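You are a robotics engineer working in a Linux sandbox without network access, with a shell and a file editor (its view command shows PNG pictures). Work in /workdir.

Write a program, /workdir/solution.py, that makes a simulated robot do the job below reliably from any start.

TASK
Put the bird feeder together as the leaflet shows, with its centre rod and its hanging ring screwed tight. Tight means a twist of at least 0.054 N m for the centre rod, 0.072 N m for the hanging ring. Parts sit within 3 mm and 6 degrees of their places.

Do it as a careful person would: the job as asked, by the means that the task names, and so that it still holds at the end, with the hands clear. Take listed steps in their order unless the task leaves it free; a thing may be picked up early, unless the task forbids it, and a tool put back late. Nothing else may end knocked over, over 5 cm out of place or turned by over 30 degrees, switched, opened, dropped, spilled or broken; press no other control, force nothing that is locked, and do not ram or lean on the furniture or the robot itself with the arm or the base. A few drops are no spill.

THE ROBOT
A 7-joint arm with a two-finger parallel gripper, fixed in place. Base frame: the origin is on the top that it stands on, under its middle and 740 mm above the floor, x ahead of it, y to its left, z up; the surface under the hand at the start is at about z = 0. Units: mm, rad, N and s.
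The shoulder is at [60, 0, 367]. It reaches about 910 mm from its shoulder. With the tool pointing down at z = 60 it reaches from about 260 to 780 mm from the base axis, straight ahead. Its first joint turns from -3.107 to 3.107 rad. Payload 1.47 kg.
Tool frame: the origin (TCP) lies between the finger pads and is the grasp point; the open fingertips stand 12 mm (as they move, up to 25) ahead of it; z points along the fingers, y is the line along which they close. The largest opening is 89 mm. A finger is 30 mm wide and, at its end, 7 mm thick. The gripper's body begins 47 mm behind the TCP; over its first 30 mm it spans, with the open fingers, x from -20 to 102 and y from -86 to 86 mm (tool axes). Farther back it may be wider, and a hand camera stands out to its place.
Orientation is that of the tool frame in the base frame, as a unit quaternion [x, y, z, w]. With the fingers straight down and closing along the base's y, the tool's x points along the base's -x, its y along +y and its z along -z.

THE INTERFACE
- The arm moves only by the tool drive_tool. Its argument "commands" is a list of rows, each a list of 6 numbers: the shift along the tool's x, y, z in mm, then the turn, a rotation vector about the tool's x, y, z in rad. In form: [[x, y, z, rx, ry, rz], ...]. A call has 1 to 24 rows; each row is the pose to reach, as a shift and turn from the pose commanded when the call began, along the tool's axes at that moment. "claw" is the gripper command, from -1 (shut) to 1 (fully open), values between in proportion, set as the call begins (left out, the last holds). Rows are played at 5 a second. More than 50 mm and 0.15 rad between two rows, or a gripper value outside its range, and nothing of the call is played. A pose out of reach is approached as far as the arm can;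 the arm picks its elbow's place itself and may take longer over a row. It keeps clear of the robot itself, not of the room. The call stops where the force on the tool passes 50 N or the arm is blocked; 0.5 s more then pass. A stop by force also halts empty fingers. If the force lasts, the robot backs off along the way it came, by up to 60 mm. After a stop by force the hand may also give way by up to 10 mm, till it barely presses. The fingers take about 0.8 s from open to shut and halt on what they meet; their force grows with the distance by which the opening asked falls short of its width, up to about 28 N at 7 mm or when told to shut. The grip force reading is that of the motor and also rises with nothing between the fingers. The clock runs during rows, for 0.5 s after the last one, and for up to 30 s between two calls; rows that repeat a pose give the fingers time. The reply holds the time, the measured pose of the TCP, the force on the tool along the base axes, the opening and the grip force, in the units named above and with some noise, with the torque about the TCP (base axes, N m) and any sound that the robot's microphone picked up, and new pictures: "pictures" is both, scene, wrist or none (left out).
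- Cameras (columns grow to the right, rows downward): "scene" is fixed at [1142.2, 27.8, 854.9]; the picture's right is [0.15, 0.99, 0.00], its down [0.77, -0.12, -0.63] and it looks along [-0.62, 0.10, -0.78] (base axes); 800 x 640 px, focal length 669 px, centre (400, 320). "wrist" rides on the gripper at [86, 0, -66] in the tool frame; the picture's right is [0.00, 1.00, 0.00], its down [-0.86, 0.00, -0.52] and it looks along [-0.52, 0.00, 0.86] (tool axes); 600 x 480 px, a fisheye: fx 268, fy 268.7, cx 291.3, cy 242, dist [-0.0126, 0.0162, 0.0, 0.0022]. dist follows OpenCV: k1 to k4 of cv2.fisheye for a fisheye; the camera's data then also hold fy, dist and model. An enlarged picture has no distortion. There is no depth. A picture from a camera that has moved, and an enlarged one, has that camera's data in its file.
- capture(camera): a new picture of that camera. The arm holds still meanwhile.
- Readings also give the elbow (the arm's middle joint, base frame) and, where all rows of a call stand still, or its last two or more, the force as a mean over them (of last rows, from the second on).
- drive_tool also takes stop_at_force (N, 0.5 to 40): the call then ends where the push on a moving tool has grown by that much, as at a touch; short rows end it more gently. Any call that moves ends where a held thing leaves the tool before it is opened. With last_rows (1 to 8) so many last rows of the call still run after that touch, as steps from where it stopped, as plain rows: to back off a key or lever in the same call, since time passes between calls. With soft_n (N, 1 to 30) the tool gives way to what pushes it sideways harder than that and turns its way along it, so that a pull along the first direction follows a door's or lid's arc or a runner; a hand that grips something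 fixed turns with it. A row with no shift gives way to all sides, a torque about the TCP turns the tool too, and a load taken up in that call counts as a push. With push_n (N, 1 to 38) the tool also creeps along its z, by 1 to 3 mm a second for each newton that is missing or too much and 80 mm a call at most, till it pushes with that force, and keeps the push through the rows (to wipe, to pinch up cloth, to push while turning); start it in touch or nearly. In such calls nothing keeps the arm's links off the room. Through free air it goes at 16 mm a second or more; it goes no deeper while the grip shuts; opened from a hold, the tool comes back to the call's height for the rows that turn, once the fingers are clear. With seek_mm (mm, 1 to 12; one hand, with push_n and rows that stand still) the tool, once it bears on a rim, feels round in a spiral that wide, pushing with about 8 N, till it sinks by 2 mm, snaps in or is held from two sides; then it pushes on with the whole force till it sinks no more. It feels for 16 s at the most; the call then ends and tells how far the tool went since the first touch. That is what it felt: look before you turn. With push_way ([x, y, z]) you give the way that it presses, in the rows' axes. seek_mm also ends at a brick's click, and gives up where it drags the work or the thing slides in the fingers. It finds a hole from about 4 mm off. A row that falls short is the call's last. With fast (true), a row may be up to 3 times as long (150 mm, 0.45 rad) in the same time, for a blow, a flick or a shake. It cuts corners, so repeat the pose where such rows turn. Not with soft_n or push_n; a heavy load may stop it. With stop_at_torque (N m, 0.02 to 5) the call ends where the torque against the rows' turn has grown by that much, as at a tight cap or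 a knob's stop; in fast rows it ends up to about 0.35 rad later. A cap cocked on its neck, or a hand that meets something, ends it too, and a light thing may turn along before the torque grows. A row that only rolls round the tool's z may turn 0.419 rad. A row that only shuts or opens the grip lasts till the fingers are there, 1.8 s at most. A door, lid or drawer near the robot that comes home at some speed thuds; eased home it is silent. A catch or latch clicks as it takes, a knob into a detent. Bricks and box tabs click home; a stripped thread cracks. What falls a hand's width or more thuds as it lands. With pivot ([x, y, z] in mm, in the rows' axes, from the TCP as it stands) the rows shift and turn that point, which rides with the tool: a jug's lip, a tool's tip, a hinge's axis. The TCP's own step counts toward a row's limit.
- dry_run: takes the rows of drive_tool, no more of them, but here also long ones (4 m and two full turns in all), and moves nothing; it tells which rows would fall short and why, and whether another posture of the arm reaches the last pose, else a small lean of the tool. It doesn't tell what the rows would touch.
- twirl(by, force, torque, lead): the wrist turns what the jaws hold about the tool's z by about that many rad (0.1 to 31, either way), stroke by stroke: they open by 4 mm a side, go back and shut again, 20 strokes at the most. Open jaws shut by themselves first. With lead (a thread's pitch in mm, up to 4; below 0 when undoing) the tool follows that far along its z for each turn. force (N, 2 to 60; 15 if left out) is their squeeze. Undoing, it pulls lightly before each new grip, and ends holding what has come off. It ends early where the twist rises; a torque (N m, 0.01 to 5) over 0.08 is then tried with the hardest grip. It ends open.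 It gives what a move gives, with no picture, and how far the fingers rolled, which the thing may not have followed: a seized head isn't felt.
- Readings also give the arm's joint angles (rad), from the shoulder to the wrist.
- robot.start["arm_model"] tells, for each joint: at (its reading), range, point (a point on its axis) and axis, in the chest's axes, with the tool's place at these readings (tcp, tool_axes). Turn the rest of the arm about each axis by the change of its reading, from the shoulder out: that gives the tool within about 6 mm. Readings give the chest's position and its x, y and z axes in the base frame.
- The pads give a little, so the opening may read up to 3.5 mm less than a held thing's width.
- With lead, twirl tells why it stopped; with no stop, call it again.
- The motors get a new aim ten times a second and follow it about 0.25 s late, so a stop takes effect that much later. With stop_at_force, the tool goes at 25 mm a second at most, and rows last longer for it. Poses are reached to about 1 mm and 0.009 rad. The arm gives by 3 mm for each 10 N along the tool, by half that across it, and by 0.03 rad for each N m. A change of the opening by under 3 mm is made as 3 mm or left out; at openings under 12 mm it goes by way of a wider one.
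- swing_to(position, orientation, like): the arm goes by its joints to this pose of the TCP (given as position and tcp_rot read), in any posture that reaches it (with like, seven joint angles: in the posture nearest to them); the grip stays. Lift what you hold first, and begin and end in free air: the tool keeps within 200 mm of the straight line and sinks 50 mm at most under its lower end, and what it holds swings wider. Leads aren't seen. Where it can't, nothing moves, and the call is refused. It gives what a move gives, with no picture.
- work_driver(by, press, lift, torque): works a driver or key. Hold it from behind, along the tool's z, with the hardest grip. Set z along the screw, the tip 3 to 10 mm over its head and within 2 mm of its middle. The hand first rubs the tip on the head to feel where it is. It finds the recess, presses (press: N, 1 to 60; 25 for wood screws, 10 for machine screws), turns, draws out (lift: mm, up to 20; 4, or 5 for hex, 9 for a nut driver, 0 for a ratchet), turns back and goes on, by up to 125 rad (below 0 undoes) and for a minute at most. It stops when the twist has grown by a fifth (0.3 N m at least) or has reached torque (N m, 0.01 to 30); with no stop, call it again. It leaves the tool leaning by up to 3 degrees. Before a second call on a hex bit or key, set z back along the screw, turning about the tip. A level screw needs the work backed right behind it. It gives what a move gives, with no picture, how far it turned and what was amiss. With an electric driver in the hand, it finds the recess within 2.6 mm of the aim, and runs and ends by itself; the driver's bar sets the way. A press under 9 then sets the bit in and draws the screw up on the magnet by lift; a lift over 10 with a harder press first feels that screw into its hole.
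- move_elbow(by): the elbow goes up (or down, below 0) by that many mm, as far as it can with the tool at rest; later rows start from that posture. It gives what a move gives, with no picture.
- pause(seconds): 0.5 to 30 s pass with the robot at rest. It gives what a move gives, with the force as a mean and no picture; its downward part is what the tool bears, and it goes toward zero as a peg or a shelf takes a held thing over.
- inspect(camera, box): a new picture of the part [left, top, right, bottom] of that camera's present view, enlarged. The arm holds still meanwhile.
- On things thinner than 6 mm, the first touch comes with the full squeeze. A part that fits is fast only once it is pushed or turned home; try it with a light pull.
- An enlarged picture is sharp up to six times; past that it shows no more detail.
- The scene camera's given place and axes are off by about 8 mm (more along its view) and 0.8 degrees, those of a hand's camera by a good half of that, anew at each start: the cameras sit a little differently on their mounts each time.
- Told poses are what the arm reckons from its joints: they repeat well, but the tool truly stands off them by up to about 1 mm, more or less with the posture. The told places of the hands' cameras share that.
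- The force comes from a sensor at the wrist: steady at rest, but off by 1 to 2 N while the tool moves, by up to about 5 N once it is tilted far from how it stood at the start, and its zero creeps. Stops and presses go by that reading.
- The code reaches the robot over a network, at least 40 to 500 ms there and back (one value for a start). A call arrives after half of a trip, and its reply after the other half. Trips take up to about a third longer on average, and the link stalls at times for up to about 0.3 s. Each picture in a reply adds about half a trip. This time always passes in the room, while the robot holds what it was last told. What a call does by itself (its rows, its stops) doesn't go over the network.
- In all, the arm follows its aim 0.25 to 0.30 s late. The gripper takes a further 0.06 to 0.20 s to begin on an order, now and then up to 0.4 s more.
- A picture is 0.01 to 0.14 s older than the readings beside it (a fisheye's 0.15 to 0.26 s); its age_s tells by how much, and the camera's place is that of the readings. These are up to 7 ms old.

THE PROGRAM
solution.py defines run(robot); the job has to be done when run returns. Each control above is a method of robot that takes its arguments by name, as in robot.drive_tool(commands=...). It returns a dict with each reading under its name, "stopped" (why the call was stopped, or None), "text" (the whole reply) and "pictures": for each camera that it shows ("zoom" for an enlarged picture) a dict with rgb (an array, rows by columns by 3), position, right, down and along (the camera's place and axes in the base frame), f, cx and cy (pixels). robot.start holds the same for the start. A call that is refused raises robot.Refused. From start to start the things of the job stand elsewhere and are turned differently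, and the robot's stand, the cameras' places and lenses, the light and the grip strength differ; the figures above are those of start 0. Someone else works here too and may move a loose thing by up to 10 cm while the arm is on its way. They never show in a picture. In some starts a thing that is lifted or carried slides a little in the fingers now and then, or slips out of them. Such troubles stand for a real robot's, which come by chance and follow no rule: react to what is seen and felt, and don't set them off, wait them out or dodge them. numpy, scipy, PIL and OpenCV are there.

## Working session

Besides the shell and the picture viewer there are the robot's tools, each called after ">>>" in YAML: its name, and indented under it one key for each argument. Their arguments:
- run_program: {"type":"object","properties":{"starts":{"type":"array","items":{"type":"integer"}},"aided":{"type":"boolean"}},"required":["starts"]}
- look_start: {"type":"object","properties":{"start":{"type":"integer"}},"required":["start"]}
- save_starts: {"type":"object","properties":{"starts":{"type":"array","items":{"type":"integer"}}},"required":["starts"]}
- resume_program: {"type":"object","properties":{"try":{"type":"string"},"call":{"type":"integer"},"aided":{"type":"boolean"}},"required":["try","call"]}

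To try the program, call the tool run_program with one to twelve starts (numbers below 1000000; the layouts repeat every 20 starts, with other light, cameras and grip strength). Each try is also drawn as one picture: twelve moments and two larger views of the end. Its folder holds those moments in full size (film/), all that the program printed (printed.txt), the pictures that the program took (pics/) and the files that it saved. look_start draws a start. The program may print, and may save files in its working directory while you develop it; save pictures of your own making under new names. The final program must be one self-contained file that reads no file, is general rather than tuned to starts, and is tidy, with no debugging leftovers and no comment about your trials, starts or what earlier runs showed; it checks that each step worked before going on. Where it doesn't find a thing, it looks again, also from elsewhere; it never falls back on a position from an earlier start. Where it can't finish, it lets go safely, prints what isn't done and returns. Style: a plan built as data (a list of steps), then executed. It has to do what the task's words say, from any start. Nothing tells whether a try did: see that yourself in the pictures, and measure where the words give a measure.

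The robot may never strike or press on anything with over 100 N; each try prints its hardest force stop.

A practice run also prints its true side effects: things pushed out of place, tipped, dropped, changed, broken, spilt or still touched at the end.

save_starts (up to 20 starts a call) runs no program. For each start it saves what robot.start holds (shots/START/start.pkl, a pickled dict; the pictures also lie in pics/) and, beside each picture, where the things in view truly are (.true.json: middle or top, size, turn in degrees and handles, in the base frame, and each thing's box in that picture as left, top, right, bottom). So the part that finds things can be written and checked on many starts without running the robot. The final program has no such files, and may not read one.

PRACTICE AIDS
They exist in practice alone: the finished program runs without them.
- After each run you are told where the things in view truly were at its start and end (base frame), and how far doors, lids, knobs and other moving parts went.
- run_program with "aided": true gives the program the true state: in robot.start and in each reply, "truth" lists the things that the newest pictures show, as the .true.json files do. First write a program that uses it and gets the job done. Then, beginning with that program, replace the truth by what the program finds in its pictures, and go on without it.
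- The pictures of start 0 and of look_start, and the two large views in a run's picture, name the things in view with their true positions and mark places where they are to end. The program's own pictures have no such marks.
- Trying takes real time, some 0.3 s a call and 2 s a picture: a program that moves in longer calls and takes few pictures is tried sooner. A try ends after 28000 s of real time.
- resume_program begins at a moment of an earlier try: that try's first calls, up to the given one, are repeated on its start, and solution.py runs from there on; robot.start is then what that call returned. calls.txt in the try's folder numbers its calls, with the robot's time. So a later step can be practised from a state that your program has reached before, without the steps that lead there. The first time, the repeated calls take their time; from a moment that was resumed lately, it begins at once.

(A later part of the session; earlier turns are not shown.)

```bash
cd /workdir; cat src/a_geom.py src/b_shapes.py
```

```text
"""Assembles the bird feeder in the order of its leaflet.

The hand camera is calibrated on the feeder base. Every part is found by fitting
its outline to pictures, measured again in the fingers, set in its place by
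sight and touch, and checked there. Units: mm, rad, N. Poses are 4 x 4 matrices.
"""
import copy
import functools
import itertools
import operator
from dataclasses import dataclass, replace

import cv2
import numpy as np
from scipy.optimize import least_squares
from scipy.spatial import ConvexHull
from scipy.spatial.transform import Rotation

rad = np.radians
norm = np.linalg.norm
inv = np.linalg.inv
score = operator.itemgetter(0)
UP = np.array([0.0, 0.0, 1.0])
QUARTERS = [k * np.pi / 2 for k in range(4)]


class Trouble(Exception):
    """A step did not work. The message says what was seen or felt; place, where a lost part was last."""

    def __init__(self, message, place=None):
        super().__init__(message)
        self.place = place


# ---------------------------------------------------------------- geometry

def turn(vector):
    return cv2.Rodrigues(np.array(vector, float))[0]


def turn_of(matrix):
    return Rotation.from_matrix(matrix[:3, :3]).as_rotvec()


def pose(position=(0, 0, 0), rotation=(0, 0, 0)):
    """A pose from a position and a rotation matrix or rotation vector."""
    result = np.eye(4)
    result[:3, :3] = rotation if np.ndim(rotation) == 2 else turn(rotation)
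    result[:3, 3] = position
    return result


def spin(angle):
    return pose(rotation=(0, 0, angle))


def carry(frame, points):
    return np.asarray(points, float) @ frame[:3, :3].T + frame[:3, 3]


def shifted(frame, shift):
    return pose(frame[:3, 3] + shift, frame[:3, :3])


def raised(frame, height):
    return shifted(frame, height * UP)


def heading(frame):
    return np.arctan2(frame[1, 0], frame[0, 0])


def lean(frame):
    """The angle between a frame's z and the vertical."""
    return np.arccos(np.clip(frame[2, 2], -1, 1))


def level(frame, height=0.0):
    """The frame set upright at a height."""
    return pose((*frame[:2, 3], height), (0, 0, heading(frame)))


def apart(a, b):
    return norm(a[:3, 3] - b[:3, 3])


def wrap(angle, period=2 * np.pi):
    return (angle + period / 2) % period - period / 2


def unit(vector):
    return vector / (norm(vector, axis=-1, keepdims=True) + 1e-12)


def around(axis, count):
    """Unit vectors evenly spread around an axis."""
    axis = unit(np.asarray(axis, float))
    first = unit(np.cross(axis, (0, 1, 0) if abs(axis[1]) < 0.9 else (1, 0, 0)))
    angles = np.arange(count) * 2 * np.pi / count
    return np.outer(np.cos(angles), first) + np.outer(np.sin(angles), np.cross(axis, first))


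def along(a, b, step, margin=0.0):
    """Points on the line from a to b, a margin clear of its ends."""
    length = norm(b - a)
    margin = min(margin, length / 3)
    count = max(2, int(np.ceil((length - 2 * margin) / step)) + 1)
    return a + np.outer(np.linspace(margin, length - margin, count), unit(b - a))


def corners(low, high):
    return np.array(list(itertools.product(*zip(low, high))), float)


def pointing_down(yaw, pitch=0.0, roll=0.0):
    """Tool axes with x along yaw; roll swings the fingers about that line, pitch toward it."""
    return turn((0, 0, yaw)) @ np.diag([1.0, -1, -1]) @ turn((roll, 0, 0)) @ turn((0, pitch, 0))


class Solid:
    """A convex lump: its bounding planes and points along its edges."""

    def __init__(self, vertices):
        hull = ConvexHull(vertices)
        self.planes = np.unique(hull.equations.round(5), axis=0)
        self.centre = (vertices.min(0) + vertices.max(0)) / 2
        self.radius = norm(vertices - self.centre, axis=1).max()
        self.vertices = vertices
        points = []
        for face, others in enumerate(hull.neighbors):
            for k, other in enumerate(others):
                if other > face and hull.equations[face, :3] @ hull.equations[other, :3] < 0.9999:
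                    a, b = vertices[np.delete(hull.simplices[face], k)]
                    points.append(along(a, b, max(4.0, self.radius / 20)))
        self.points = np.unique(np.vstack(points).round(2), axis=0)

    def distance(self, points):
        return (points @ self.planes[:, :3].T + self.planes[:, 3]).max(1)

    def hides(self, points, eye):
        depth = points @ self.planes[:, :3].T + self.planes[:, 3] + 0.2
        slope = (eye - points) @ self.planes[:, :3].T
        crossing = -depth / np.where(abs(slope) < 1e-9, 1e-9, slope)
        enters = np.where(slope < 0, crossing, 0).max(1)
        leaves = np.where(slope >= 0, crossing, 1).min(1)
        return np.maximum(enters, 0) < np.minimum(leaves, 1)


class Shape:
    """A rigid thing: convex lumps and the edges that show in a picture. Parts can lie on its floor."""

    def __init__(self, clear=False, floor=-np.inf):
        self.clear, self.floor = clear, floor
        self.solids, self.lines, self.circles, self.flanks = [], [], [], []

    def lump(self, vertices):
        self.solids.append(Solid(np.asarray(vertices, float)))

    def block(self, low, high, frame=np.eye(4), seen=True):
        points = carry(frame, corners(low, high))
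        self.lump(points)
        if seen:
            self.lines += [(points[i], points[i | bit]) for i in range(8) for bit in (1, 2, 4) if not i & bit]

    def square(self, low, high, z, frame=np.eye(4)):
        points = carry(frame, corners((*low, z), (*high, z)))[[0, 2, 6, 4]]
        self.lines += list(zip(points, np.roll(points, 1, 0)))

    def circle(self, centre, radius, axis=UP):
        self.circles.append((np.array(centre, float), radius, unit(np.array(axis, float))))

    def round(self, a, b, radius, radius_b=None, rims=(True, True)):
        """A cylinder or cone from a to b."""
        a, b = np.array(a, float), np.array(b, float)
        radius_b = radius if radius_b is None else radius_b
        ring = around(b - a, 16)
        self.lump(np.r_[a + radius * ring, b + radius_b * ring])
        self.flanks.append((a, b, radius, radius_b))
        for shown, centre, size in zip(rims, (a, b), (radius, radius_b)):
            if shown:
                self.circle(centre, size, b - a)

    def vertices(self):
        return np.vstack([solid.vertices for solid in self.solids])

    def centre(self):
        return (self.vertices.min(0) + self.vertices.max(0)) / 2

    def radius(self):
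        return norm(self.vertices - self.centre, axis=1).max()

    def balls(self):
        return np.array([s.centre for s in self.solids]), np.array([s.radius for s in self.solids])

    def core(self):
        """Some points spread through the inside."""
        points = np.random.default_rng(0).uniform(self.vertices.min(0), self.vertices.max(0), (600, 3))
        return points[np.min([solid.distance(points) for solid in self.solids], 0) < -0.7][:30]

    def outline(self, eye, step):
        """Points on the edges, with their directions, for an eye in the shape's frame."""
        lines = list(self.lines)
        for a, b, radius, radius_b in self.flanks:
            axis = unit(b - a)
            height = (eye - a) @ axis
            out = eye - a - height * axis
            cosine = (radius + (radius_b - radius) * height / norm(b - a)) / (norm(out) + 1e-9)
            if abs(cosine) < 1:
                for side in (-1, 1):
                    way = cosine * unit(out) + side * np.sqrt(1 - cosine ** 2) * np.cross(axis, unit(out))
                    lines.append((a + radius * way, b + radius_b * way))
        points = [along(a, b, step, 1.0) for a, b in lines]
        ways = [np.tile(unit(b - a), (len(p), 1)) for (a, b), p in zip(lines, points)]
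        for centre, radius, axis in self.circles:
            ring = around(axis, max(12, int(2 * np.pi * radius / step)))
            points.append(centre + radius * ring)
            ways.append(np.cross(axis, ring))
        return np.vstack(points), np.vstack(ways)

    def hides(self, points, eye):
        """Which points the shape hides from an eye, all in its own frame."""
        hidden = np.zeros(len(points), bool)
        sight = unit(points - eye)
        for solid in self.solids:
            near = ~hidden & (norm(np.cross(sight, solid.centre - eye), axis=1) < solid.radius)
            if near.any():
                hidden[near] = solid.hides(points[near], eye)
        return hidden


@dataclass
class Body:
    shape: Shape
    pose: np.ndarray

    @property
    def centre(self):
        return carry(self.pose, self.shape.centre)

    @property
    def vertices(self):
        return carry(self.pose, self.shape.vertices)

    def hides(self, points, eye):
        back = inv(self.pose)
        return self.shape.hides(carry(back, points), carry(back, eye))

    def distance(self, points):
        local = carry(inv(self.pose), points)
        return np.min([solid.distance(local) for solid in self.shape.solids], 0)


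class Group(Shape):
    """Several bodies that are looked for as one, in the frame of the first."""

    def __init__(self, bodies):
        super().__init__()
        self.members = [Body(body.shape, inv(bodies[0].pose) @ body.pose) for body in bodies]
        self.vertices = np.vstack([member.vertices for member in self.members])

    def outline(self, eye, step):
        lines = [(member.pose, *member.shape.outline(carry(inv(member.pose), eye), step)) for member in self.members]
        return (np.vstack([carry(at, points) for at, points, _ in lines]),
                np.vstack([ways @ at[:3, :3].T for at, _, ways in lines]))

    def hides(self, points, eye):
        return np.any([member.hides(points, eye) for member in self.members if not member.shape.clear], 0)


def gap_between(a, b, limit):
    """The room between two bodies, counted up to a limit."""
    if norm(a.centre - b.centre) - a.shape.radius - b.shape.radius > limit:
        return limit
    there = inv(b.pose) @ a.pose
    back = inv(there)
    (centres_a, radii_a), (centres_b, radii_b) = a.shape.balls, b.shape.balls
    rough = norm(carry(there, centres_a)[:, None] - centres_b, axis=2) - radii_a[:, None] - radii_b
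    for i, j in zip(*np.nonzero(rough < limit)):
        one, other = a.shape.solids[i], b.shape.solids[j]
        if other.distance(carry(there, one.centre[None]))[0] - one.radius > limit:
            continue
        if one.distance(carry(back, other.centre[None]))[0] - other.radius > limit:
            continue
        limit = min(limit, other.distance(carry(there, one.points)).min(),
                    one.distance(carry(back, other.points)).min())
    return limit


# ---------------------------------------------------------------- the things
# A part's frame lies in the middle of its foot, with z up as it stands in the feeder.

TRAY_FLOOR, TRAY_RIM = 4.0, 11.0
SOCKET, SOCKET_TOP, BASE_FLOOR = 40.0, 26.0, 8.0
LEDGE, LEDGE_TOP, PIN = 83.0, 22.0, 28.0
STUD_TOP, ROD_FOOT = 24.0, 14.0
WIDEST = 89.0


def base_shape():
    shape = Shape(floor=BASE_FLOOR)
    shape.block((-73, -73, 0), (73, 73, BASE_FLOOR), seen=False)
    for side in map(spin, QUARTERS):
        shape.block((72, -73, 0), (75, 73, 26), side, seen=False)
        shape.block((74, -38, 0), (91, 38, LEDGE_TOP), side)
        shape.block((SOCKET - 11.3, SOCKET - 11.3, BASE_FLOOR - 1), (SOCKET + 11.3, SOCKET + 11.3, SOCKET_TOP), side)
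        shape.square((SOCKET - 9.3,) * 2, (SOCKET + 9.3,) * 2, SOCKET_TOP, side)
        for y in (-PIN, PIN):
            shape.circle(carry(side, (LEDGE, y, LEDGE_TOP)), 3.4)
    shape.round((0, 0, BASE_FLOOR), (0, 0, ROD_FOOT), 5, rims=(False, True))
    shape.round((0, 0, ROD_FOOT), (0, 0, STUD_TOP - 1), 3, rims=(False, False))
    shape.circle((0, 0, STUD_TOP), 2)
    return shape


def rod_shape():
    shape = Shape()
    shape.round((0, 0, 0), (0, 0, 147), 5)
    shape.round((0, 0, 147), (0, 0, 159), 2.8, rims=(False, False))
    shape.circle((0, 0, 160), 2.0)
    return shape


def funnel_shape(radius, brim, neck, shoulder, top):
    shape = Shape()
    shape.round((0, 0, 0), (0, 0, brim), radius, rims=(True, False))
    shape.round((0, 0, brim), (0, 0, shoulder), radius, neck)
    shape.round((0, 0, shoulder), (0, 0, top), neck, rims=(False, True))
    shape.circle((0, 0, top), 5.6)
    return shape


def post_shape():
    shape = Shape()
    shape.block((-4.2, -4.2, 0), (4.2, 4.2, 100), seen=False)
    for side in map(spin, QUARTERS):
        shape.block((2.2, 2.2, 0), (7.9, 7.9, 100), side, seen=False)
        path = carry(side, [(7.9, 2.2, 0), (7.9, 7.9, 0), (2.2, 7.9, 0)])
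        shape.lines += [(point, point + 100 * UP) for point in path]
        shape.lines += [(path[k] + z * UP, path[k + 1] + z * UP) for k in (0, 1) for z in (0, 100)]
        for z in (0, 100):
            notch = carry(side, [(7.9, 2.2, z), (4.2, 2.2, z), (4.2, -2.2, z), (7.9, -2.2, z)])
            shape.lines += list(zip(notch, notch[1:]))
    return shape


def pane_shape():
    shape = Shape(clear=True)
    shape.block((-35.5, -1.5, 0), (35.5, 1.5, 80))
    return shape


def perch_shape():
    shape = Shape()
    shape.round((-43, 0, 36), (43, 0, 36), 6, rims=(False, False))
    for side in (-1, 1):
        shape.circle((side * 44, 0, 36), 5, (1, 0, 0))
        shape.round((side * PIN, 0, 0), (side * PIN, 0, 31), 3, rims=(True, False))
    return shape


def frame_shape():
    shape = Shape()
    shape.block((-52.3, -52.3, 0), (52.3, 52.3, 11.5))
    shape.round((0, 0, 11.5), (0, 0, 23), 10.7, rims=(False, True))
    shape.circle((0, 0, 23), 5.6)
    for side in map(spin, QUARTERS):
        shape.square((5, 5), (32.6, 32.6), 11.5, side)
    return shape


def washer_shape():
    shape = Shape()
    shape.round((0, 0, 0), (0, 0, 7), 15.45)
    shape.circle((0, 0, 7), 6.3)
    return shape


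def ring_shape():
    shape = Shape()
    shape.round((0, 0, 0), (0, 0, 13), 11.9)
    shape.round((0, 0, 13), (0, 0, 16), 11.9, 8.8, rims=(False, True))
    loop = (0, 0, 28) + 13.1 * around((0, 1, 0), 14)
    for a, b in zip(loop, np.roll(loop, 1, 0)):
        shape.round(a, b, 2.8, rims=(False, False))
    return shape


def tray_shape(low, high):
    shape = Shape(floor=TRAY_FLOOR)
    (x0, y0), (x1, y1) = low, high
    shape.block((x0, y0, 0), (x1, y1, TRAY_FLOOR), seen=False)
    for a, b in (((x0, y0), (x1, y0 + 4)), ((x0, y1 - 4), (x1, y1)), ((x0, y0), (x0 + 4, y1)), ((x1 - 4, y0), (x1, y1))):
        shape.block((*a, 0), (*b, TRAY_RIM), seen=False)
    for x in (x0, x1):
        shape.lines.append((np.array([x, y0 + 12, TRAY_RIM]), np.array([x, y1 - 12, TRAY_RIM])))
    for y in (y0, y1):
        shape.lines.append((np.array([x0 + 12, y, TRAY_RIM]), np.array([x1 - 12, y, TRAY_RIM])))
    return shape


HOLDERS = {
    "rod": [pose((193.5, 0, TRAY_FLOOR))],
    "post": [pose((48 * k, 0, TRAY_FLOOR)) for k in range(4)],
    "pane": [pose((167.6, 73.6 + 47 * k, TRAY_FLOOR)) for k in range(4)],
    "perch": [pose((29.9, 73.6 + 47 * k, TRAY_FLOOR)) for k in range(4)],
}
HOLDER_DEPTH = {"rod": 25.0, "post": 12.0, "pane": 14.0, "perch": 14.0}


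def rack_shape():
    """The tray with the holders; its frame lies in the first post's holder."""
    shape = tray_shape((-31.2, -49.7), (225.8, 246))
    for kind, half in (("post", (11, 11)), ("pane", (39, 5)), ("perch", (37.9, 7.8))):
        for holder in HOLDERS[kind]:
            shape.block((-half[0], -half[1], -1), (*half, HOLDER_DEPTH[kind]), holder)
    foot = HOLDERS["rod"][0][:3, 3]
    shape.round(foot, foot + HOLDER_DEPTH["rod"] * UP, 8.7)
    return shape


def leaflet_shape():
    """The standing leaflet; its frame lies in the middle of its lower edge."""
    shape = Shape()
    foot, top, back = (np.array([[-208.0, y, z], [208.0, y, z]]) for y, z in ((0, 0), (140, 267), (200, 0)))
    shape.lump(np.r_[foot, top, top + (0, 4, 0), back])
    shape.lines += [(foot[0], foot[1]), (foot[0], top[0]), (foot[1], top[1]), (top[0], top[1])]
    sheet = pose((0, -1, 0), (np.arctan2(267, 140), 0, 0))
    shape.square((-186, 196), (-110, 240), 0, sheet)
    shape.square((122, 19), (182, 79), 0, sheet)
    return shape


def stand_shape():
    """The robot's own stand and column, in the base frame."""
    shape = Shape()
    shape.block((-155, -131, 68), (137.5, 217, 101.5), seen=False)
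    shape.round((0, 0, 0), (0, 0, 68), 113, rims=(False, False))
    shape.round((60, 0, 102), (60, 0, 420), 60, rims=(False, False))
    return shape


def mast_shape():
    shape = Shape()
    shape.round((-108, 172, 102), (-108, 172, 1000), 30)
    return shape


def fingertip(opening):
    """How far the fingertips stand ahead of the TCP: they swing on links."""
    return np.sqrt(55.0 ** 2 - (opening / 2 - 9) ** 2) - 30.0


@functools.lru_cache(None)
def hand_shape(opening, camera=True):
    shape = Shape()
    tip, inner = fingertip(opening), opening / 2
    for side in (spin(0), spin(np.pi)):
        rim = [(x * sign, z) for sign in (-1, 1) for x, z in ((15.5, tip - 39), (15.5, tip - 3), (12.5, tip))]
        shape.lump(carry(side, [(x, y, z) for x, z in rim for y in (inner, inner + 7)]))
        shape.block((-8.5, inner + 6, tip - 42), (8.5, inner + 13.5, tip - 8), side, seen=False)
        links = [(inner + 6, tip - 40), (inner + 20, tip - 40), (min(inner + 52, 87), tip - 62),
                 (min(inner + 52, 87), tip - 82), (45, -85), (12, -46)]
        shape.lump(carry(side, [(x, y, z) for y, z in links for x in (-14, 14)]))
    shape.lump(np.r_[corners((-25, -51, -47), (25, 51, -46)), corners((-37, -51, -150), (37, 51, -149))])
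    shape.block((-57, -16, -120), (-30, 16, -78), seen=False)
    if camera:
        shape.lump([(x, y, z) for x, z in ((30, -128), (30, -110), (85, -95), (80, -86)) for y in (-6, 6)])
        shape.lump([(x, y, z) for x, z in ((73, -76), (95, -64), (108, -86), (86, -99)) for y in (-14, 14)])
    return shape


SHAPES = {
    "base": base_shape(), "rod": rod_shape(), "cone": funnel_shape(27, 2.5, 9.5, 20.5, 34), "post": post_shape(),
    "pane": pane_shape(), "perch": perch_shape(), "frame": frame_shape(), "roof": funnel_shape(77.8, 2, 12.8, 22, 40),
    "washer": washer_shape(), "ring": ring_shape(), "rack": rack_shape(), "tray": tray_shape((-128.5, -148.5), (128.5, 148.5)),
    "leaflet": leaflet_shape(), "stand": stand_shape(), "mast": mast_shape(),
}


# Red and blue against green, and the brightness, as logarithms counted from the table's: usual values and spread.
COLOURS = {
    "base": ((-0.42, -0.4, 0), (0.2, 0.16, 9)), "frame": ((-0.32, -0.33, -0.45), (0.13, 0.13, 0.5)),
    "cone": ((0.26, -1.0, -0.1), (0.1, 0.3, 0.6)), "ring": ((0.34, -0.95, -0.45), (0.12, 0.35, 0.6)),
    "post": ((0.43, -0.39, -0.55), (0.09, 0.1, 0.45)), "roof": ((0.67, -0.63, -0.5), (0.15, 0.16, 0.7)),
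    "perch": ((0.26, -0.37, -0.1), (0.06, 0.08, 0.4)), "washer": ((0.07, -0.02, -1.05), (0.1, 0.13, 0.3)),
    "rod": ((0.08, -0.12, -0.3), (0.13, 0.18, 0.5)), "pane": ((0, -0.04, -0.05), (0.06, 0.09, 0.35)),
}


# ---------------------------------------------------------------- grips and the plan

@dataclass(eq=False)
class Grip:
    """The tool's pose and the point between the pads, in the part's frame; and the part's width there."""
    tool: np.ndarray
    point: tuple
    width: float
    cost: float = 0.0

    @property
    def opening(self):
        return min(self.width + 10, WIDEST)


def grips(point, width, yaws=(0,), pitches=(0,), rolls=(0,), pad=(0, 6), aside=0.0, cost=0.0):
    """Grips that put a point of the part on a point of the pads; angles in degrees.

    pad tells how far that point lies toward the pads' low corner, and behind their tips.
    aside moves the grip toward the side that the hand leans to.
    """
    made = []
    for yaw, pitch, roll in itertools.product(yaws, pitches, rolls):
        axes = pointing_down(*rad([yaw, pitch, roll]))
        place = np.array(point) - axes @ (-pad[0] * np.sign(pitch), 0, fingertip(width) - pad[1])
        tool = pose(place - aside * unit(axes[:, 2] * (1, 1, 0)), axes)
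        made.append(Grip(tool, point, width, cost + (abs(pitch) + abs(roll)) / 30 + 0.1 * (pitch < 0)))
    return made


def either(*angles):
    return [sign * angle for angle in angles for sign in (1, -1)]


@dataclass
class Kind:
    """How a kind of part is handled: the turns that leave it the same, its tilts at rest, its grips.

    The first grip of a part that is screwed lies along its axis. A part that is the same
    upside down has its length given. On a soft part the fingers close only as far as shut.
    """
    turns: list
    tilts: tuple
    grips: list
    length: float = 0.0
    shut: float = 0.0

    def symmetries(self):
        ends = [np.eye(4), pose(self.length * UP, (np.pi, 0, 0))] if self.length else [np.eye(4)]
        return [end @ spin(angle) for end in ends for angle in self.turns]


ANY_TURN = list(np.arange(24) * np.pi / 12)
LEANING = either(15, 25, 33, 40, 48)
KINDS = {
    "rod": Kind(ANY_TURN, (0, 90), [
        *grips((0, 0, 135), 10, pad=(0, 12)),
        *grips((0, 0, 132), 10, pitches=LEANING, pad=(0, 11)),
        *grips((0, 0, 105), 10, pitches=either(45, 60), pad=(-11, 4)),
        *grips((0, 0, 80), 10, pitches=either(90), pad=(0, 3.5))]),
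    "cone": Kind(ANY_TURN, (0, 119), [
        *grips((0, 0, 28), 19, pitches=(0, *either(15, 28, 38, 44, 52, 58)), pad=(7.5, 4)),
        *grips((0, 0, 28), 19, pitches=either(75, 90), pad=(8.5, 4))]),
    "post": Kind(QUARTERS, (0, 90), [
        *grips((0, 0, 90), 15.8, pad=(0, 10)),
        *grips((0, 0, 88), 15.8, pitches=LEANING, pad=(6, 8)),
        *grips((0, 0, 72), 15.8, pitches=either(40, 50, 60), pad=(-11, 6)),
        *grips((0, 0, 50), 15.8, pitches=either(90), pad=(0, 5))], length=100),
    "pane": Kind([0, np.pi], (0, 90), [
        *grips((0, 0, 72), 3, pitches=either(33, 40, 48), pad=(4, 7)),
        *grips((0, 0, 73), 3, pitches=either(20, 26, 33), pad=(4, 7), aside=10, cost=0.5),
        *grips((0, 0, 74), 3, pitches=either(15), pad=(4, 6), aside=14, cost=1.2),
        *grips((0, 0, 58), 71, yaws=(90,), pitches=either(45, 55), pad=(-13.7, 2)),
        *grips((0, 0, 40), 71, yaws=(90,), pitches=either(90), pad=(0, 0.6))], length=80),
    "perch": Kind([0, np.pi], (0, 85), [
        *grips((0, 0, 36), 12, pitches=(0, *either(15, 30)), rolls=(0, *either(14, 20, 26)), pad=(6, 8)),
        *grips((PIN, 0, 21.5), 6, yaws=either(90), pitches=either(45), pad=(-12.2, 3.3)),
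        *grips((0, 0, 36), 12, rolls=either(75, 85, 95, 105), pad=(0, 4.5)),
        *grips((PIN, 0, 13), 6, yaws=either(90), pitches=either(85, 95, 105), pad=(0, 2.5), cost=0.5)]),
    "frame": Kind(QUARTERS, (0,), grips((0, 0, 18), 21.4, yaws=range(0, 90, 15), pitches=(0, *LEANING), pad=(10.5, 4.2))),
    "roof": Kind(ANY_TURN, (0,), grips((0, 0, 31), 25.6, pitches=(0, *LEANING), pad=(8, 5))),
    "washer": Kind(ANY_TURN, (0,), grips((0, 0, 5), 30.9, pitches=(0, *LEANING), pad=(9.5, 2.6)), length=7, shut=29),
    "ring": Kind([0, np.pi], (0, 108), [
        *grips((0, 0, 30), 5.6, pad=(0, 11)),
        *grips((0, 0, 31), 5.6, pitches=LEANING, pad=(4, 8)),
        *grips((0, 0, 8), 23.8, yaws=either(0, 15), pitches=(0, *LEANING), pad=(10, 4), cost=1),
        *grips((0, 0, 28), 31.8, yaws=(90,), pitches=(0, *LEANING), pad=(4, 6), cost=1),
        *grips((0, 0, 28), 31.8, yaws=(90,), pitches=either(52, 60), pad=(-11.5, 3.5), cost=1),
        *grips((0, 0, 28), 31.8, yaws=(90,), pitches=either(100), pad=(0, 3.5))]),
}


@dataclass(eq=False)
class Step:
    """A part goes to its seat in the base's frame, down through a mouth at that height.

    The last mm of the way, as many as thread says, are screwed; twist is the least that counts as tight.
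    """
    name: str
    seat: np.ndarray
    mouth: float
    thread: float = 0.0
    twist: float = 0.0


def on_each_side(kind, seat, mouth):
    return [Step(f"{kind} {k}", spin(QUARTERS[side]) @ seat, mouth) for k, side in enumerate((0, 2, 1, 3), 1)]


ROD_TOP = ROD_FOOT + 160
PLAN = [
    Step("rod 1", pose((0, 0, ROD_FOOT)), STUD_TOP, thread=4, twist=0.054),
    Step("cone", pose((0, 0, BASE_FLOOR)), ROD_TOP),
    *on_each_side("post", pose((SOCKET, SOCKET, BASE_FLOOR)), SOCKET_TOP),
    *on_each_side("pane", pose((0, SOCKET, SOCKET_TOP)), BASE_FLOOR + 100),
    *on_each_side("perch", pose((0, LEDGE, 8)), LEDGE_TOP),
    Step("frame", pose((0, 0, 101)), ROD_TOP),
    Step("roof", pose((0, 0, 116)), ROD_TOP),
    Step("washer", pose((0, 0, 156)), ROD_TOP),
    Step("ring", pose((0, 0, 163)), ROD_TOP, thread=7, twist=0.072),
]
```

```bash
cd /workdir; cat src/c_vision.py
```

```text
# ---------------------------------------------------------------- seeing

class View:
    """A picture with the pose of its camera (x right, y down, z ahead).

    tint is the table's colour in it; slack tells by how much its place may be off against the other pictures'.
    """

    def __init__(self, picture, tool=None, mount=None, covers=(), tint=(-0.08, 0.08, 0)):
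        self.rgb, self.tint, self.slack = picture["rgb"], tint, 0.0
        self.focal = np.array([picture["f"], picture.get("fy", picture["f"])])
        self.middle = np.array([picture["cx"], picture["cy"]])
        self.bend = picture.get("dist") if picture.get("model") == "fisheye" else None
        self.size = np.array(self.rgb.shape[1::-1])
        self.tool, self.covers = tool, list(covers)
        self.pose = told_pose(picture) if tool is None else tool @ mount
        self.tones = np.sqrt(self.rgb.astype(np.float32) + 4) * 16
        self.tones *= 170 / np.percentile(self.tones, 75)
        self.cache = {}
        self.open = self.inside(np.dstack(np.meshgrid(*map(np.arange, self.size)))).astype(np.float32)

    @property
    def eye(self):
        return self.pose[:3, 3]

    def pixels(self, local):
        """Picture places of points given in the camera's frame."""
        if self.bend is None:
            flat = local[..., :2] / np.maximum(local[..., 2:], 1e-3)
        else:
            out = norm(local[..., :2], axis=-1, keepdims=True) + 1e-9
            angle = np.arctan2(out, local[..., 2:])
            flat = local[..., :2] / out * angle * np.polyval([*self.bend[::-1], 1], angle ** 2)
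        return self.middle + self.focal * flat

    def project(self, points):
        return self.pixels((points - self.eye) @ self.pose[:3, :3])

    def inside(self, pixels, margin=4):
        within = ((pixels > margin) & (pixels < self.size - 1 - margin)).all(-1)
        if self.bend is not None:
            within &= norm(pixels - self.middle, axis=-1) < 1.07 * self.focal[0] - margin
        return within

    def scale(self, point):
        """Pixels to a millimetre at a point."""
        offset = point - self.eye
        return self.focal[0] / max(norm(offset) if self.bend is not None else offset @ self.pose[:3, 2], 1.0)

    def blurred(self, sigma):
        sigma = round(max(sigma, 0.8), 1)
        if sigma not in self.cache:
            self.cache[sigma] = cv2.GaussianBlur(self.tones, (0, 0), sigma)
        return self.cache[sigma]

    def colours(self):
        """Red and blue against green, and the brightness against the picture's, as logarithms."""
        logs = np.log(cv2.GaussianBlur(self.rgb.astype(np.float32), (0, 0), 1.0) + 6)
        green = logs[..., 1:2]
        return np.concatenate([logs[..., [0, 2]] - green, green - np.percentile(green, 65)], -1)

    def likeness(self, kind):
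        """From 0 to 1, how much each pixel has the colour of a kind of part."""
        if kind not in self.cache:
            middle, spread = COLOURS[kind]
            self.cache[kind] = np.exp(-0.5 * (((self.colours() - self.tint - middle) / spread) ** 2).sum(-1)).astype(np.float32)
        return self.cache[kind]

    def without(self, bodies):
        """A copy in which a search passes over the bodies."""
        view = copy.copy(self)
        view.open = self.open.copy()
        for body in (*self.covers, *bodies):
            for solid in body.shape.solids:
                local = carry(inv(self.pose) @ body.pose, solid.points)
                local = local[local[:, 2] > 0.3 * norm(local, axis=1)]
                if len(local) > 2 and solid.vertices[:, 2].max() > body.shape.floor:
                    hull = cv2.convexHull(self.pixels(local).round().astype(np.int32))
                    cv2.fillConvexPoly(view.open, hull, 0)
                    cv2.polylines(view.open, [hull], True, 0, 2)
        return view

    def sees(self, points, covers=()):
        seen = self.inside(self.project(points))
        for body in (*self.covers, *covers):
            if not body.shape.clear and seen.any():
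                seen[seen] = ~body.hides(points[seen], self.eye)
        return seen


def told_pose(picture):
    u, _, v = np.linalg.svd(np.array([picture["right"], picture["down"], picture["along"]]).T)
    return pose(picture["position"], u @ v)


def sample(image, pixels):
    """The image's values at any array of picture places."""
    flat = np.clip(pixels, -1e4, 1e4).reshape(-1, 2).astype(np.float32)
    grid = np.resize(flat, (len(flat) // 2048 + 1, 2048, 2))
    values = cv2.remap(image, grid, None, cv2.INTER_LINEAR, borderMode=cv2.BORDER_REPLICATE)
    return values.reshape(grid.shape[0] * 2048, -1)[:len(flat)].reshape(*pixels.shape[:-1], -1)


def visible_edges(body, view, covers, spacing=6.0):
    """The body's edge points that the view shows, with their normals in the picture."""
    eye = carry(inv(body.pose), view.eye)
    points, ways = body.shape.outline(eye, max(spacing / view.scale(body.centre), 0.8))
    shown = ~body.shape.hides(points, eye)
    points, ways = carry(body.pose, points[shown]), ways[shown] @ body.pose[:3, :3].T
    shown = view.sees(points, covers) & (abs((unit(points - view.eye) * ways).sum(1)) < 0.985)
    points, ways = points[shown], ways[shown]
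    course = unit(view.project(points + 0.1 * ways) - view.project(points))
    return points, course[:, ::-1] * (-1, 1)


@dataclass
class Match:
    """Edge points of a body and where one view shows edges next to them."""
    points: np.ndarray
    normals: np.ndarray
    pixels: np.ndarray
    weights: np.ndarray
    scale: float

    def misses(self, view, points):
        return ((view.project(points) - self.pixels) * self.normals).sum(-1) / self.scale


def match_edges(body, view, covers, window):
    points, normals = visible_edges(body, view, covers)
    scale = view.scale(body.centre)
    if not len(points):
        return Match(points, normals, normals, np.zeros(0), scale)
    pixels, reach = view.project(points), max(window * scale, 1.5)
    steps = np.arange(-reach - 1, reach + 1.01, 0.5)
    across = pixels[:, None] + steps[:, None] * normals[:, None]
    course = (normals[:, ::-1] * (1, -1))[:, None]
    profile = np.mean([sample(view.blurred(0.8), across + k * course) for k in (-2, 0, 2)], 0)
    slope, steps = norm(profile[:, 2:] - profile[:, :-2], axis=2), steps[1:-1]
    peaks = (slope[:, 1:-1] >= slope[:, 2:]) & (slope[:, 1:-1] >= slope[:, :-2])
    merit = peaks * np.sqrt(slope[:, 1:-1]) * np.exp(-0.85 * (steps[1:-1] / reach) ** 2)
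    best, rows = merit.argmax(1) + 1, np.arange(len(points))
    before, top, after = (slope[rows, best + k] for k in (-1, 0, 1))
    offset = steps[best] + np.clip(0.25 * (before - after) / np.minimum(before - 2 * top + after, -1e-6), -0.3, 0.3)
    weights = np.clip((top - 1.8) / 4, 0, 1) * (merit.max(1) > 0)
    return Match(points, normals, pixels + offset[:, None] * normals, weights, scale)


def borne_out(body, views, covers=(), within=0.6):
    """For each visible point of the body's outline, whether the picture has an edge there."""
    hits = []
    for view in views:
        match = match_edges(body, view, covers, 2 * within + view.slack)
        near = abs(match.misses(view, match.points)) < max(within, 0.8 / match.scale) + view.slack / 2
        hits.append(np.minimum(2 * match.weights, 1) * near)
    return np.concatenate(hits)


def support(body, views, covers=(), within=0.6):
    """The share of the body's visible outline that the pictures bear out."""
    hits = borne_out(body, views, covers, within)
    return hits.sum() / max(len(hits), 25)


def fit_outlines(sightings, placed, size, windows, first=None):
    """Fits some numbers, each expected near 0 with a spread of 1, to edges in pictures.

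    sightings holds (shape, view, covers); placed(numbers) gives the pose of each shape.
    first holds the poses at which edges are sought the first time, if other than these.
    """
    change = np.zeros(size)
    for window in windows:
        poses, first = first or placed(change), None
        matches = [match_edges(Body(shape, at), view, covers, window) for (shape, view, covers), at in zip(sightings, poses)]
        points = [carry(inv(at), match.points) for at, match in zip(poses, matches)]
        trust = np.concatenate([match.weights * min(1.0, 40 / (len(match.points) + 1)) for match in matches]) / 0.2 ** 2
        if len(trust) < 6:
            break

        def misses(numbers):
            return np.concatenate([match.misses(view, carry(at, local)) for match, (_, view, _), at, local
                                   in zip(matches, sightings, placed(numbers), points)])

        for _ in range(4):
            miss = misses(change)
            slopes = np.array([(misses(change + 1e-3 * step) - miss) / 1e-3 for step in np.eye(size)]).T
            weights = trust / (1 + (miss / max(0.35 * window, np.median(abs(miss)))) ** 2)
            change -= np.linalg.solve(slopes.T * weights @ slopes + np.eye(size), slopes.T @ (weights * miss) + change)
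    return change


def nudge(numbers, freedom):
    change = numbers * np.array(freedom, float)
    return pose(change[:3], change[3:])


def refine(body, views, freedom, covers=(), axes=None, windows=(1.6, 1.1, 0.8, 0.6)):
    """The body, moved to fit the pictures.

    freedom holds the expected errors in three shifts and three turns along axes;
    these are the base frame's, at the body's middle, if left out.
    """
    axes = pose(body.centre) if axes is None else axes

    def moved(numbers):
        return axes @ nudge(numbers[:6], freedom) @ inv(axes) @ body.pose

    def placed(numbers):
        at = moved(numbers)
        return [shifted(at, view.slack * view.pose[:3, :2] @ numbers[6:]) for view in views]

    return Body(body.shape, moved(fit_outlines([(body.shape, view, covers) for view in views], placed, 8, windows)))


def best_fit(body, rivals, views, freedom, covers, axes=None):
    """The body fitted where it is, or from a rival place if that fits clearly better; and its support."""
    fits = [refine(start, views, freedom, covers, axes) for start in (body, *rivals)]
    hits = [borne_out(fit, views, covers) for fit in fits]
    merits = [(2 * hit - 1).sum() - (k > 0) * (4 + 0.06 * len(hits[0])) for k, hit in enumerate(hits)]
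    best = np.argmax(merits)
    return fits[best], hits[best].sum() / max(len(hits[best]), 25)


def refit(body, views, freedom, covers, reach, swing):
    return best_fit(body, [search(body, views, reach, swing, covers, finest=0.7)], views, freedom, covers)


def contrasts(body, views, covers, shifts, step):
    """For each shift of the body and each point of its outline, how strongly the picture changes across it."""
    columns = [np.zeros((len(shifts), 1))]
    for view in views:
        reach = max(0.6 * step * view.scale(body.centre), 1.2)
        points, normals = visible_edges(body, view, covers, max(7.0, 2 * reach))
        if len(points):
            pixels, image = view.project(points + shifts[:, None]), view.blurred(0.45 * reach)
            change = norm(sample(image, pixels + reach * normals) - sample(image, pixels - reach * normals), axis=2)
            columns.append(change / (change + 14) * sample(view.open, pixels)[..., 0])
    return np.hstack(columns)


def turned(body, pivot, rotation):
    return Body(body.shape, pose(pivot, rotation) @ pose(-pivot) @ body.pose)


def best_of(bodies, views, covers, shifts, step):
    """Of some bodies, each tried at some shifts, the one whose outline shows best."""
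    best = -np.inf, None
    for body in bodies:
        merits = (contrasts(body, views, covers, shifts, step) - 0.25).sum(1)
        best = max(best, (merits.max(), Body(body.shape, shifted(body.pose, shifts[merits.argmax()]))), key=score)
    return best[1]


def grid(reach, step):
    count = int(np.ceil(reach / step - 1e-6))
    return np.arange(-count, count + 1) * step


def plane_grid(reach, step):
    x, y = np.meshgrid(grid(reach[0], step), grid(reach[1], step))
    return np.stack([x, y, 0 * x], -1)


def search(body, views, reach, swing=0.0, covers=(), axes=None, finest=1.0):
    """Slides and turns the body in the x-y plane of axes to where its outline shows best."""
    axes = pose(body.centre) if axes is None else axes
    pivot, step = carry(inv(body.pose), axes[:3, 3]), max(finest, reach / 10, body.shape.radius * swing / 24)
    while True:
        turns = [turned(body, carry(body.pose, pivot), angle * axes[:3, 2]) for angle in grid(swing, 1.5 * step / body.shape.radius)]
        body = best_of(turns, views, covers, plane_grid((reach, reach), step).reshape(-1, 3) @ axes[:3, :3].T, step)
        if step <= finest:
            return body
        reach, swing = 1.5 * step, min(swing, 2 * step / body.shape.radius)
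        step = max(finest, step / 2.5)


def greenest_spot(views):
    """Where on the table the pictures show the largest patch of the base's green."""
    points, green = plane_grid((700, 900), 6.0) + (400, 0, 14), 0
    for view in views:
        pixels = view.project(points)
        green = green + sample(view.likeness("base"), pixels)[..., 0] * view.inside(pixels)
    green = cv2.GaussianBlur(green.astype(np.float32), (0, 0), 7.5)
    return points.reshape(-1, 3)[green.argmax()] * (1, 1, 0)


def colouring(body, views, kind, shifts=np.zeros((1, 3))):
    """For each shift of the body, how much its inside has the colour of its kind in every picture."""
    points = carry(body.pose, body.shape.core) + shifts[:, None]
    shares = [sample(view.likeness(kind) * view.open, view.project(points))[..., 0].mean(1) for view in views]
    return np.mean(shares, 0)


def resting(kind, tilt, yaw, place):
    """A loose part tipped about its x axis, with its middle over a place on which it rests."""
    body = Body(SHAPES[kind], spin(yaw) @ pose(rotation=(tilt, 0, 0)))
    body.pose = shifted(body.pose, place - (*body.centre[:2], body.vertices[:, 2].min()))
    return body


def hunt(kind, views, middle, reach, tilt):
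    """The likeliest places of a loose part within reach of a point."""
    shape, step = SHAPES[kind], 4.0
    shifts, finds = plane_grid((reach, reach), step).reshape(-1, 3), []
    period = 2 * np.pi if tilt else 2 * np.pi / len(KINDS[kind].turns)
    for yaw in np.arange(0, period, min(1.6 * step / shape.radius, 0.5)):
        body = resting(kind, tilt, yaw, middle)
        colour = 0.15 + colouring(body, views, kind, shifts)
        near = np.argsort(-colour)[:len(shifts) // (1 if kind in ("pane", "rod") else 12)]
        scores = colour[near] * contrasts(body, views, (), shifts[near], step).mean(1) ** 2
        finds += [(scores[k], Body(shape, shifted(body.pose, shifts[near[k]]))) for k in np.argsort(-scores)[:6]]
    chosen = []
    for _, body in sorted(finds, key=score, reverse=True):
        if len(chosen) < 3 and not any(alike(body, other) for other in chosen):
            chosen.append(body)
    return chosen


def alike(a, b):
    return norm(a.centre - b.centre) < 0.5 * a.shape.radius and a.pose[:3, 2] @ b.pose[:3, 2] > 0.7


def lean_into_place(body, views, covers, reach):
    """Fits a part that may lie in any way: it is turned about one axis after another, and slid all ways each time."""
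    for step, swing in ((reach / 4, 0.3), (reach / 7, 0.15), (0.7, 0.06)):
        shifts = np.array(list(itertools.product(grid(4 * step, step), repeat=3)))
        for axis in (UP, *around(UP, 4)[:2] @ turn((0, 0, heading(body.pose))).T):
            turns = [turned(body, body.centre, angle * axis) for angle in grid(swing, 1.3 * step / body.shape.radius)]
            body = best_of(turns, views, covers, shifts[body.vertices[:, 2].min() + shifts[:, 2] > -2 * step], step)
    return refine(body, views, (1.5, 1.5, 1.5, 0.04, 0.04, 0.04), covers, windows=(1.2, 0.9, 0.7, 0.6))
```

```bash
cd /workdir; cat src/d_arm.py
```

```text
# ---------------------------------------------------------------- the arm

LINK_RADIUS = 58.0
LINE, SWING = "line", "swing"
ROUGHLY_KNOWN = {"leaflet": 12.0, "stand": 1.5}
GUIDES = ("base", "rack", "tray")


class Joints:
    """The arm's model: where its tool and links stand at given joint angles."""

    def __init__(self, start):
        model = start["arm_model"]
        chest = pose(start["chest position"], np.array(start["chest axes"]).T)
        self.points = carry(chest, model["point"])
        self.axes = unit(np.array(model["axis"]) @ chest[:3, :3].T)
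        self.tool = chest @ pose(model["tcp"], np.array(model["tool_axes"]).T)
        self.at = np.array(model["at"])
        self.low, self.high = np.array(model["range"]).T + [[0.08], [-0.08]]

    def forward(self, angles):
        """The tool's pose, and a point and the direction of each joint's axis."""
        rotation, shift, points, axes = np.eye(3), np.zeros(3), [], []
        for point, axis, angle in zip(self.points, self.axes, angles - self.at):
            points.append(rotation @ point + shift)
            axes.append(rotation @ axis)
            rotation = rotation @ turn(axis * angle)
            shift = points[-1] - rotation @ point
        return pose(shift, rotation) @ self.tool, np.array(points), np.array(axes)

    def bearing(self, point):
        return np.arctan2(*(point - self.points[0])[1::-1])

    def wrist_turn(self, tool):
        """About how far the last joint stands from its middle at a tool pose."""
        level = turn(np.cross(tool[:3, 2], -UP)) @ tool[:3, :3]
        return wrap(self.bearing(carry(tool, (0, 0, -200))) - heading(level))

    def solve(self, tool):
        """Joint angles for a tool pose with the elbow and the forearm about upright, or None."""
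        angles = np.array([self.bearing(carry(tool, (0, 0, -200))), 0, 0, 2.1, 0, 1.1, self.wrist_turn(tool)])
        upright = np.diag([0, 0, 0.02, 0, 0.012, 0, 0])
        for _ in range(25):
            now, points, axes = self.forward(angles)
            miss = np.r_[(tool - now)[:3, 3] / 300, cv2.Rodrigues(tool[:3, :3] @ now[:3, :3].T)[0][:, 0]]
            slopes = np.r_[np.cross(axes, now[:3, 3] - points).T / 300, axes.T, upright]
            step = np.linalg.solve(slopes.T @ slopes + 1e-4 * np.eye(7), slopes.T @ np.r_[miss, -upright @ angles])
            if norm(miss) < 3e-3 and norm(step) < 0.03:
                return angles
            angles = np.clip(angles + step * min(1.0, 0.5 / norm(step)), self.low, self.high)
        return None

    def strain(self, angles):
        """How awkward a posture is: near a joint's end, stretched out at elbow or wrist, or twisted."""
        room = np.minimum(angles - self.low, self.high - angles)
        stretch = max(0.75 - angles[3], 0) + max(0.35 - abs(angles[5]), 0)
        return np.maximum(0.45 - room, 0).sum() + stretch + 0.1 * (angles[2] ** 2 + angles[4] ** 2)

    def links(self, angles):
        """Points along the middle of the arm, from the shoulder to the wrist."""
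        tool, points, _ = self.forward(angles)
        chain = [points[1], points[2], points[3], points[5], carry(tool, (0, 0, -245)), carry(tool, (0, 0, -170))]
        return np.vstack([along(a, b, 30) for a, b in zip(chain, chain[1:])])


def between(start, goal, share):
    """The pose at a share of the straight way from start to goal."""
    return start @ pose(share * carry(inv(start), goal[:3, 3]), share * turn_of(inv(start) @ goal))


def distance(a, b):
    """How unlike two poses are, with a turn counted 100 mm out from its axis."""
    return apart(a, b) + 100 * norm(turn_of(inv(a) @ b))


def backed(tool, length):
    return tool @ pose((0, 0, -length))


class Arm:
    """Moves the arm, works the fingers and takes pictures. held is the part in the fingers, in the tool's frame."""

    def __init__(self, robot):
        self.robot = robot
        self.joints = Joints(robot.start)
        self.held = self.scene = None
        self.read(robot.start)
        self.mount = inv(self.tool) @ told_pose(robot.start["pictures"]["wrist"])
        self.lens = View(robot.start["pictures"]["wrist"])
        self.tint = self.lens.tint

    def read(self, reply, way=()):
        """Takes in a reply. Rows count from the commanded pose, the aim: it is kept track of along their way."""
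        self.tool = pose(reply["position"], Rotation.from_quat(reply["tcp_rot"]).as_matrix())
        if reply["stopped"]:
            way = [between(a, b, share) for a, b in zip(way, way[1:]) for share in np.linspace(0, 1, 21)]
            way = sorted(way, key=lambda at: -distance(at, self.tool))
        close = way and distance(way[-1], self.tool) < 6
        self.aim = between(way[-1], self.tool, 0.15) if close else self.tool
        self.angles = np.array(reply["joint angles"])
        self.opening = reply["finger_gap"]
        self.force, self.moment = np.array(reply["ft_force"]), np.array(reply["moment"])
        self.stopped = reply["stopped"]
        if self.held and self.opening < 1.2:
            self.held, place = None, self.load.centre
            raise Trouble("the part slipped out of the fingers", place)
        return reply

    @property
    def hand(self):
        return Body(hand_shape(round(self.opening)), self.tool)

    @property
    def load(self):
        """The part in the fingers, where it is now."""
        return Body(self.held.shape, self.tool @ self.held.pose)

    def drive(self, rows, **options):
        rows = [[float(value) for value in row] for row in rows]
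        way = [self.aim] + [self.aim @ pose(row[:3], row[3:]) for row in rows]
        return self.read(self.robot.drive_tool(commands=rows, **options), way)

    def line(self, goal, stride=35.0, rest=1, **options):
        """Goes straight to a pose; tells whether it got there without a stop."""
        while True:
            change = inv(self.aim) @ goal
            row = np.r_[change[:3, 3], turn_of(change)]
            count = int(max(norm(row[:3]) / stride, norm(row[3:]) / 0.13)) + 1
            shares = np.minimum(np.arange(1, count + rest + 1) / count, 1)[:24]
            self.drive(np.outer(shares, row), **options)
            if self.stopped or shares[-1] == 1:
                return not self.stopped

    def path(self, poses, **options):
        changes = [inv(self.aim) @ at for at in poses]
        self.drive([np.r_[change[:3, 3], turn_of(change)] for change in changes], **options)

    def roll(self, angle, position, stride, **options):
        """Turns the tool about its own z at a position close by, and rests."""
        count = int(abs(angle) / stride) + 1
        shares = np.minimum(np.arange(1, count + 3) / count, 1)
        self.drive([np.r_[carry(inv(self.aim), position), 0, 0, share * angle] for share in shares], **options)

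    def rest(self):
        """Lets the arm come to rest, so that its readings hold for a picture."""
        self.drive([np.zeros(6)])

    def swing(self, goal, angles):
        orientation = Rotation.from_matrix(goal[:3, :3]).as_quat()
        self.read(self.robot.swing_to(position=goal[:3, 3].tolist(), orientation=orientation.tolist(), like=angles.tolist()), [goal])

    def fingers(self, opening):
        self.drive([np.zeros(6)] * 2, claw=float(np.clip(2 * opening / WIDEST - 1, -1, 1)))

    def enlarge(self, camera, lens, local, margin):
        """A camera's picture, enlarged around some points that are given in its own frame."""
        pixels = lens.pixels(local)
        half = np.clip(np.ptp(pixels, axis=0).max() / 2 + margin * lens.focal[0] / norm(local.mean(0)), 30, 190)
        middle = np.clip((pixels.min(0) + pixels.max(0)) / 2, half, lens.size - half)
        box = np.r_[middle - half, middle + half].astype(int).tolist()
        return self.robot.inspect(camera=camera, box=box)["pictures"]["zoom"]

    def look(self, points, margin):
        """The hand camera's view of some points."""
        picture = self.enlarge("wrist", self.lens, carry(inv(self.tool @ self.mount), points), margin)
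        return View(picture, self.tool, self.mount, [Body(hand_shape(round(self.opening), False), self.tool)], self.tint)

    def watch(self, points, margin):
        """The fixed camera's view of some points."""
        view = View(self.enlarge("scene", self.scene, carry(inv(self.scene.pose), points), margin), covers=[self.hand])
        view.pose = self.scene.pose
        return view


class Space:
    """What stands on the table, and the ways that keep clear of it."""

    def __init__(self, arm):
        self.arm, self.joints = arm, arm.joints
        self.things = {name: Body(SHAPES[name], np.eye(4)) for name in ("stand", "mast")}

    def others(self, *names):
        return [body for name, body in self.things.items() if name not in names]

    def bearer(self, point):
        """The name of the base or the tray that lies under a point, if any."""
        low = (point * (1, 1, 0) + 2 * UP)[None]
        return next((name for name in GUIDES if self.things[name].distance(low)[0] < 0), None)

    def floor_at(self, point):
        bearer = self.bearer(point)
        return SHAPES[bearer].floor if bearer else 0.0

    def move(self, guide, place):
        """Notes a new place of the base or a tray, and so of all that stands on it."""
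        change = level(place) @ inv(self.things[guide].pose)
        for body in [body for body in self.others("stand", "mast", "leaflet") if self.bearer(body.centre) == guide]:
            body.pose = change @ body.pose

    def clear(self, body, margin, skip=()):
        """Whether a body keeps a margin from the table and the things, and more from the leaflet."""
        if body.vertices[:, 2].min() < min(margin, 10):
            return False
        for name, other in self.things.items():
            need = margin + ROUGHLY_KNOWN.get(name, 0)
            if name not in skip and gap_between(body, other, need) < need:
                return False
        return True

    def vacant(self, kind, place, name):
        """Whether no part, the named one aside, is in the way of one of that kind at a pose."""
        body = Body(SHAPES[kind], place)
        return all(gap_between(body, other, 0) > -1.5 for other in self.others(name, *GUIDES))

    def links_clear(self, angles, margin):
        links = self.joints.links(angles)
        tall = [body for name, body in self.things.items() if name in ("leaflet", "mast", "rod 1")]
        return min([links[:, 2].min()] + [body.distance(links).min() for body in tall]) > LINK_RADIUS + margin

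    def hand_clear(self, tool, opening, margin):
        """Whether the hand and its load are clear of everything at a pose."""
        held = self.arm.held
        bodies = [Body(hand_shape(round(opening)), tool)] + ([Body(held.shape, tool @ held.pose)] if held else [])
        return all(self.clear(body, margin) for body in bodies)

    def free(self, tool, angles, opening, margin):
        return self.links_clear(angles, min(margin, 15)) and self.hand_clear(tool, opening, margin)

    def leg(self, start, angles, goal):
        """How the arm can go from one pose to another: (manner, goal, its angles), or None."""
        ends = self.joints.solve(goal)
        if ends is None:
            return None
        sliding = apart(start, goal) < 270 and norm(turn_of(inv(start) @ goal)) < 0.15
        straight = abs(ends - angles).max() < (1.8 if sliding else 0.7) and (sliding or abs(angles[2]) < 0.35)
        length = max(apart(start, goal), 200 * abs(ends - angles).max())
        for share in np.linspace(0, 1, int(length / 18) + 2)[1:]:
            now = angles + share * (ends - angles)
            tool = between(start, goal, share) if straight else self.joints.forward(now)[0]
            margin = np.clip(0.25 * length * min(share, 1 - share), 3, 12 if straight else 30)
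            if not self.free(tool, now, self.arm.opening, margin):
                return None
        return LINE if straight else SWING, goal, ends

    def routes(self, goal):
        """Clear ways to a pose, as lists of legs: the lowest and most direct first."""
        start, known = self.arm.tool, {}

        def exits(tool):
            lifts = [(h, raised(tool, h)) for h in (0, 50, 110, 180, 260)]
            return lifts + [(h + 30, backed(tool, h)) for h in (70, 150) if tool[2, 2] > -0.98]

        middles = [(0, None)] + [(cost + 150, tool) for cost, tool in self.waypoints(start, goal)]
        ways = itertools.product(enumerate(exits(start)), enumerate(middles), enumerate(exits(goal)))
        for way in sorted(ways, key=lambda way: sum(cost for _, (cost, _) in way)):
            stops = [((k, index), tool) for k, (index, (_, tool)) in enumerate(way) if index] + [("goal", goal)]
            legs, name, tool, angles = [], "start", start, self.arm.angles
            for next_name, next_tool in stops:
                if (name, next_name) not in known:
                    known[name, next_name] = self.leg(tool, angles, next_tool)
                if known[name, next_name] is None:
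                    break
                legs.append(known[name, next_name])
                name, (_, tool, angles) = next_name, legs[-1]
            else:
                yield legs

    def waypoints(self, start, goal):
        """Poses high over the middle of the work, with the hand pointing down."""
        middle = self.things["base"].centre if "base" in self.things else start[:3, 3]
        bearing = self.joints.bearing(middle)
        yaw = bearing - (self.joints.wrist_turn(start) + self.joints.wrist_turn(goal)) / 2
        place = self.joints.points[0][:2] + 420 * np.array([np.cos(bearing), np.sin(bearing)])
        return [(z - 350, pose((*place, z), pointing_down(yaw))) for z in (350, 430, 520)]

    def travel(self, goal):
        """Goes through free air to a pose; where the robot refuses a swing, it tries another way."""
        for refusals in range(4):
            legs = next(itertools.islice(self.routes(goal), 3 * refusals, None), None)
            if legs is None:
                break
            try:
                for manner, tool, angles in legs:
                    self.arm.swing(tool, angles) if manner == SWING else self.arm.line(tool, 45)
                    if self.arm.stopped or apart(self.arm.tool, tool) > 8:
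                        raise Trouble(f"the arm stopped on its way: {self.arm.stopped}")
                return
            except self.arm.robot.Refused:
                dbg("swing refused", xyz(tool), angles)
                continue
        raise Trouble("there is no clear way for the arm")
```

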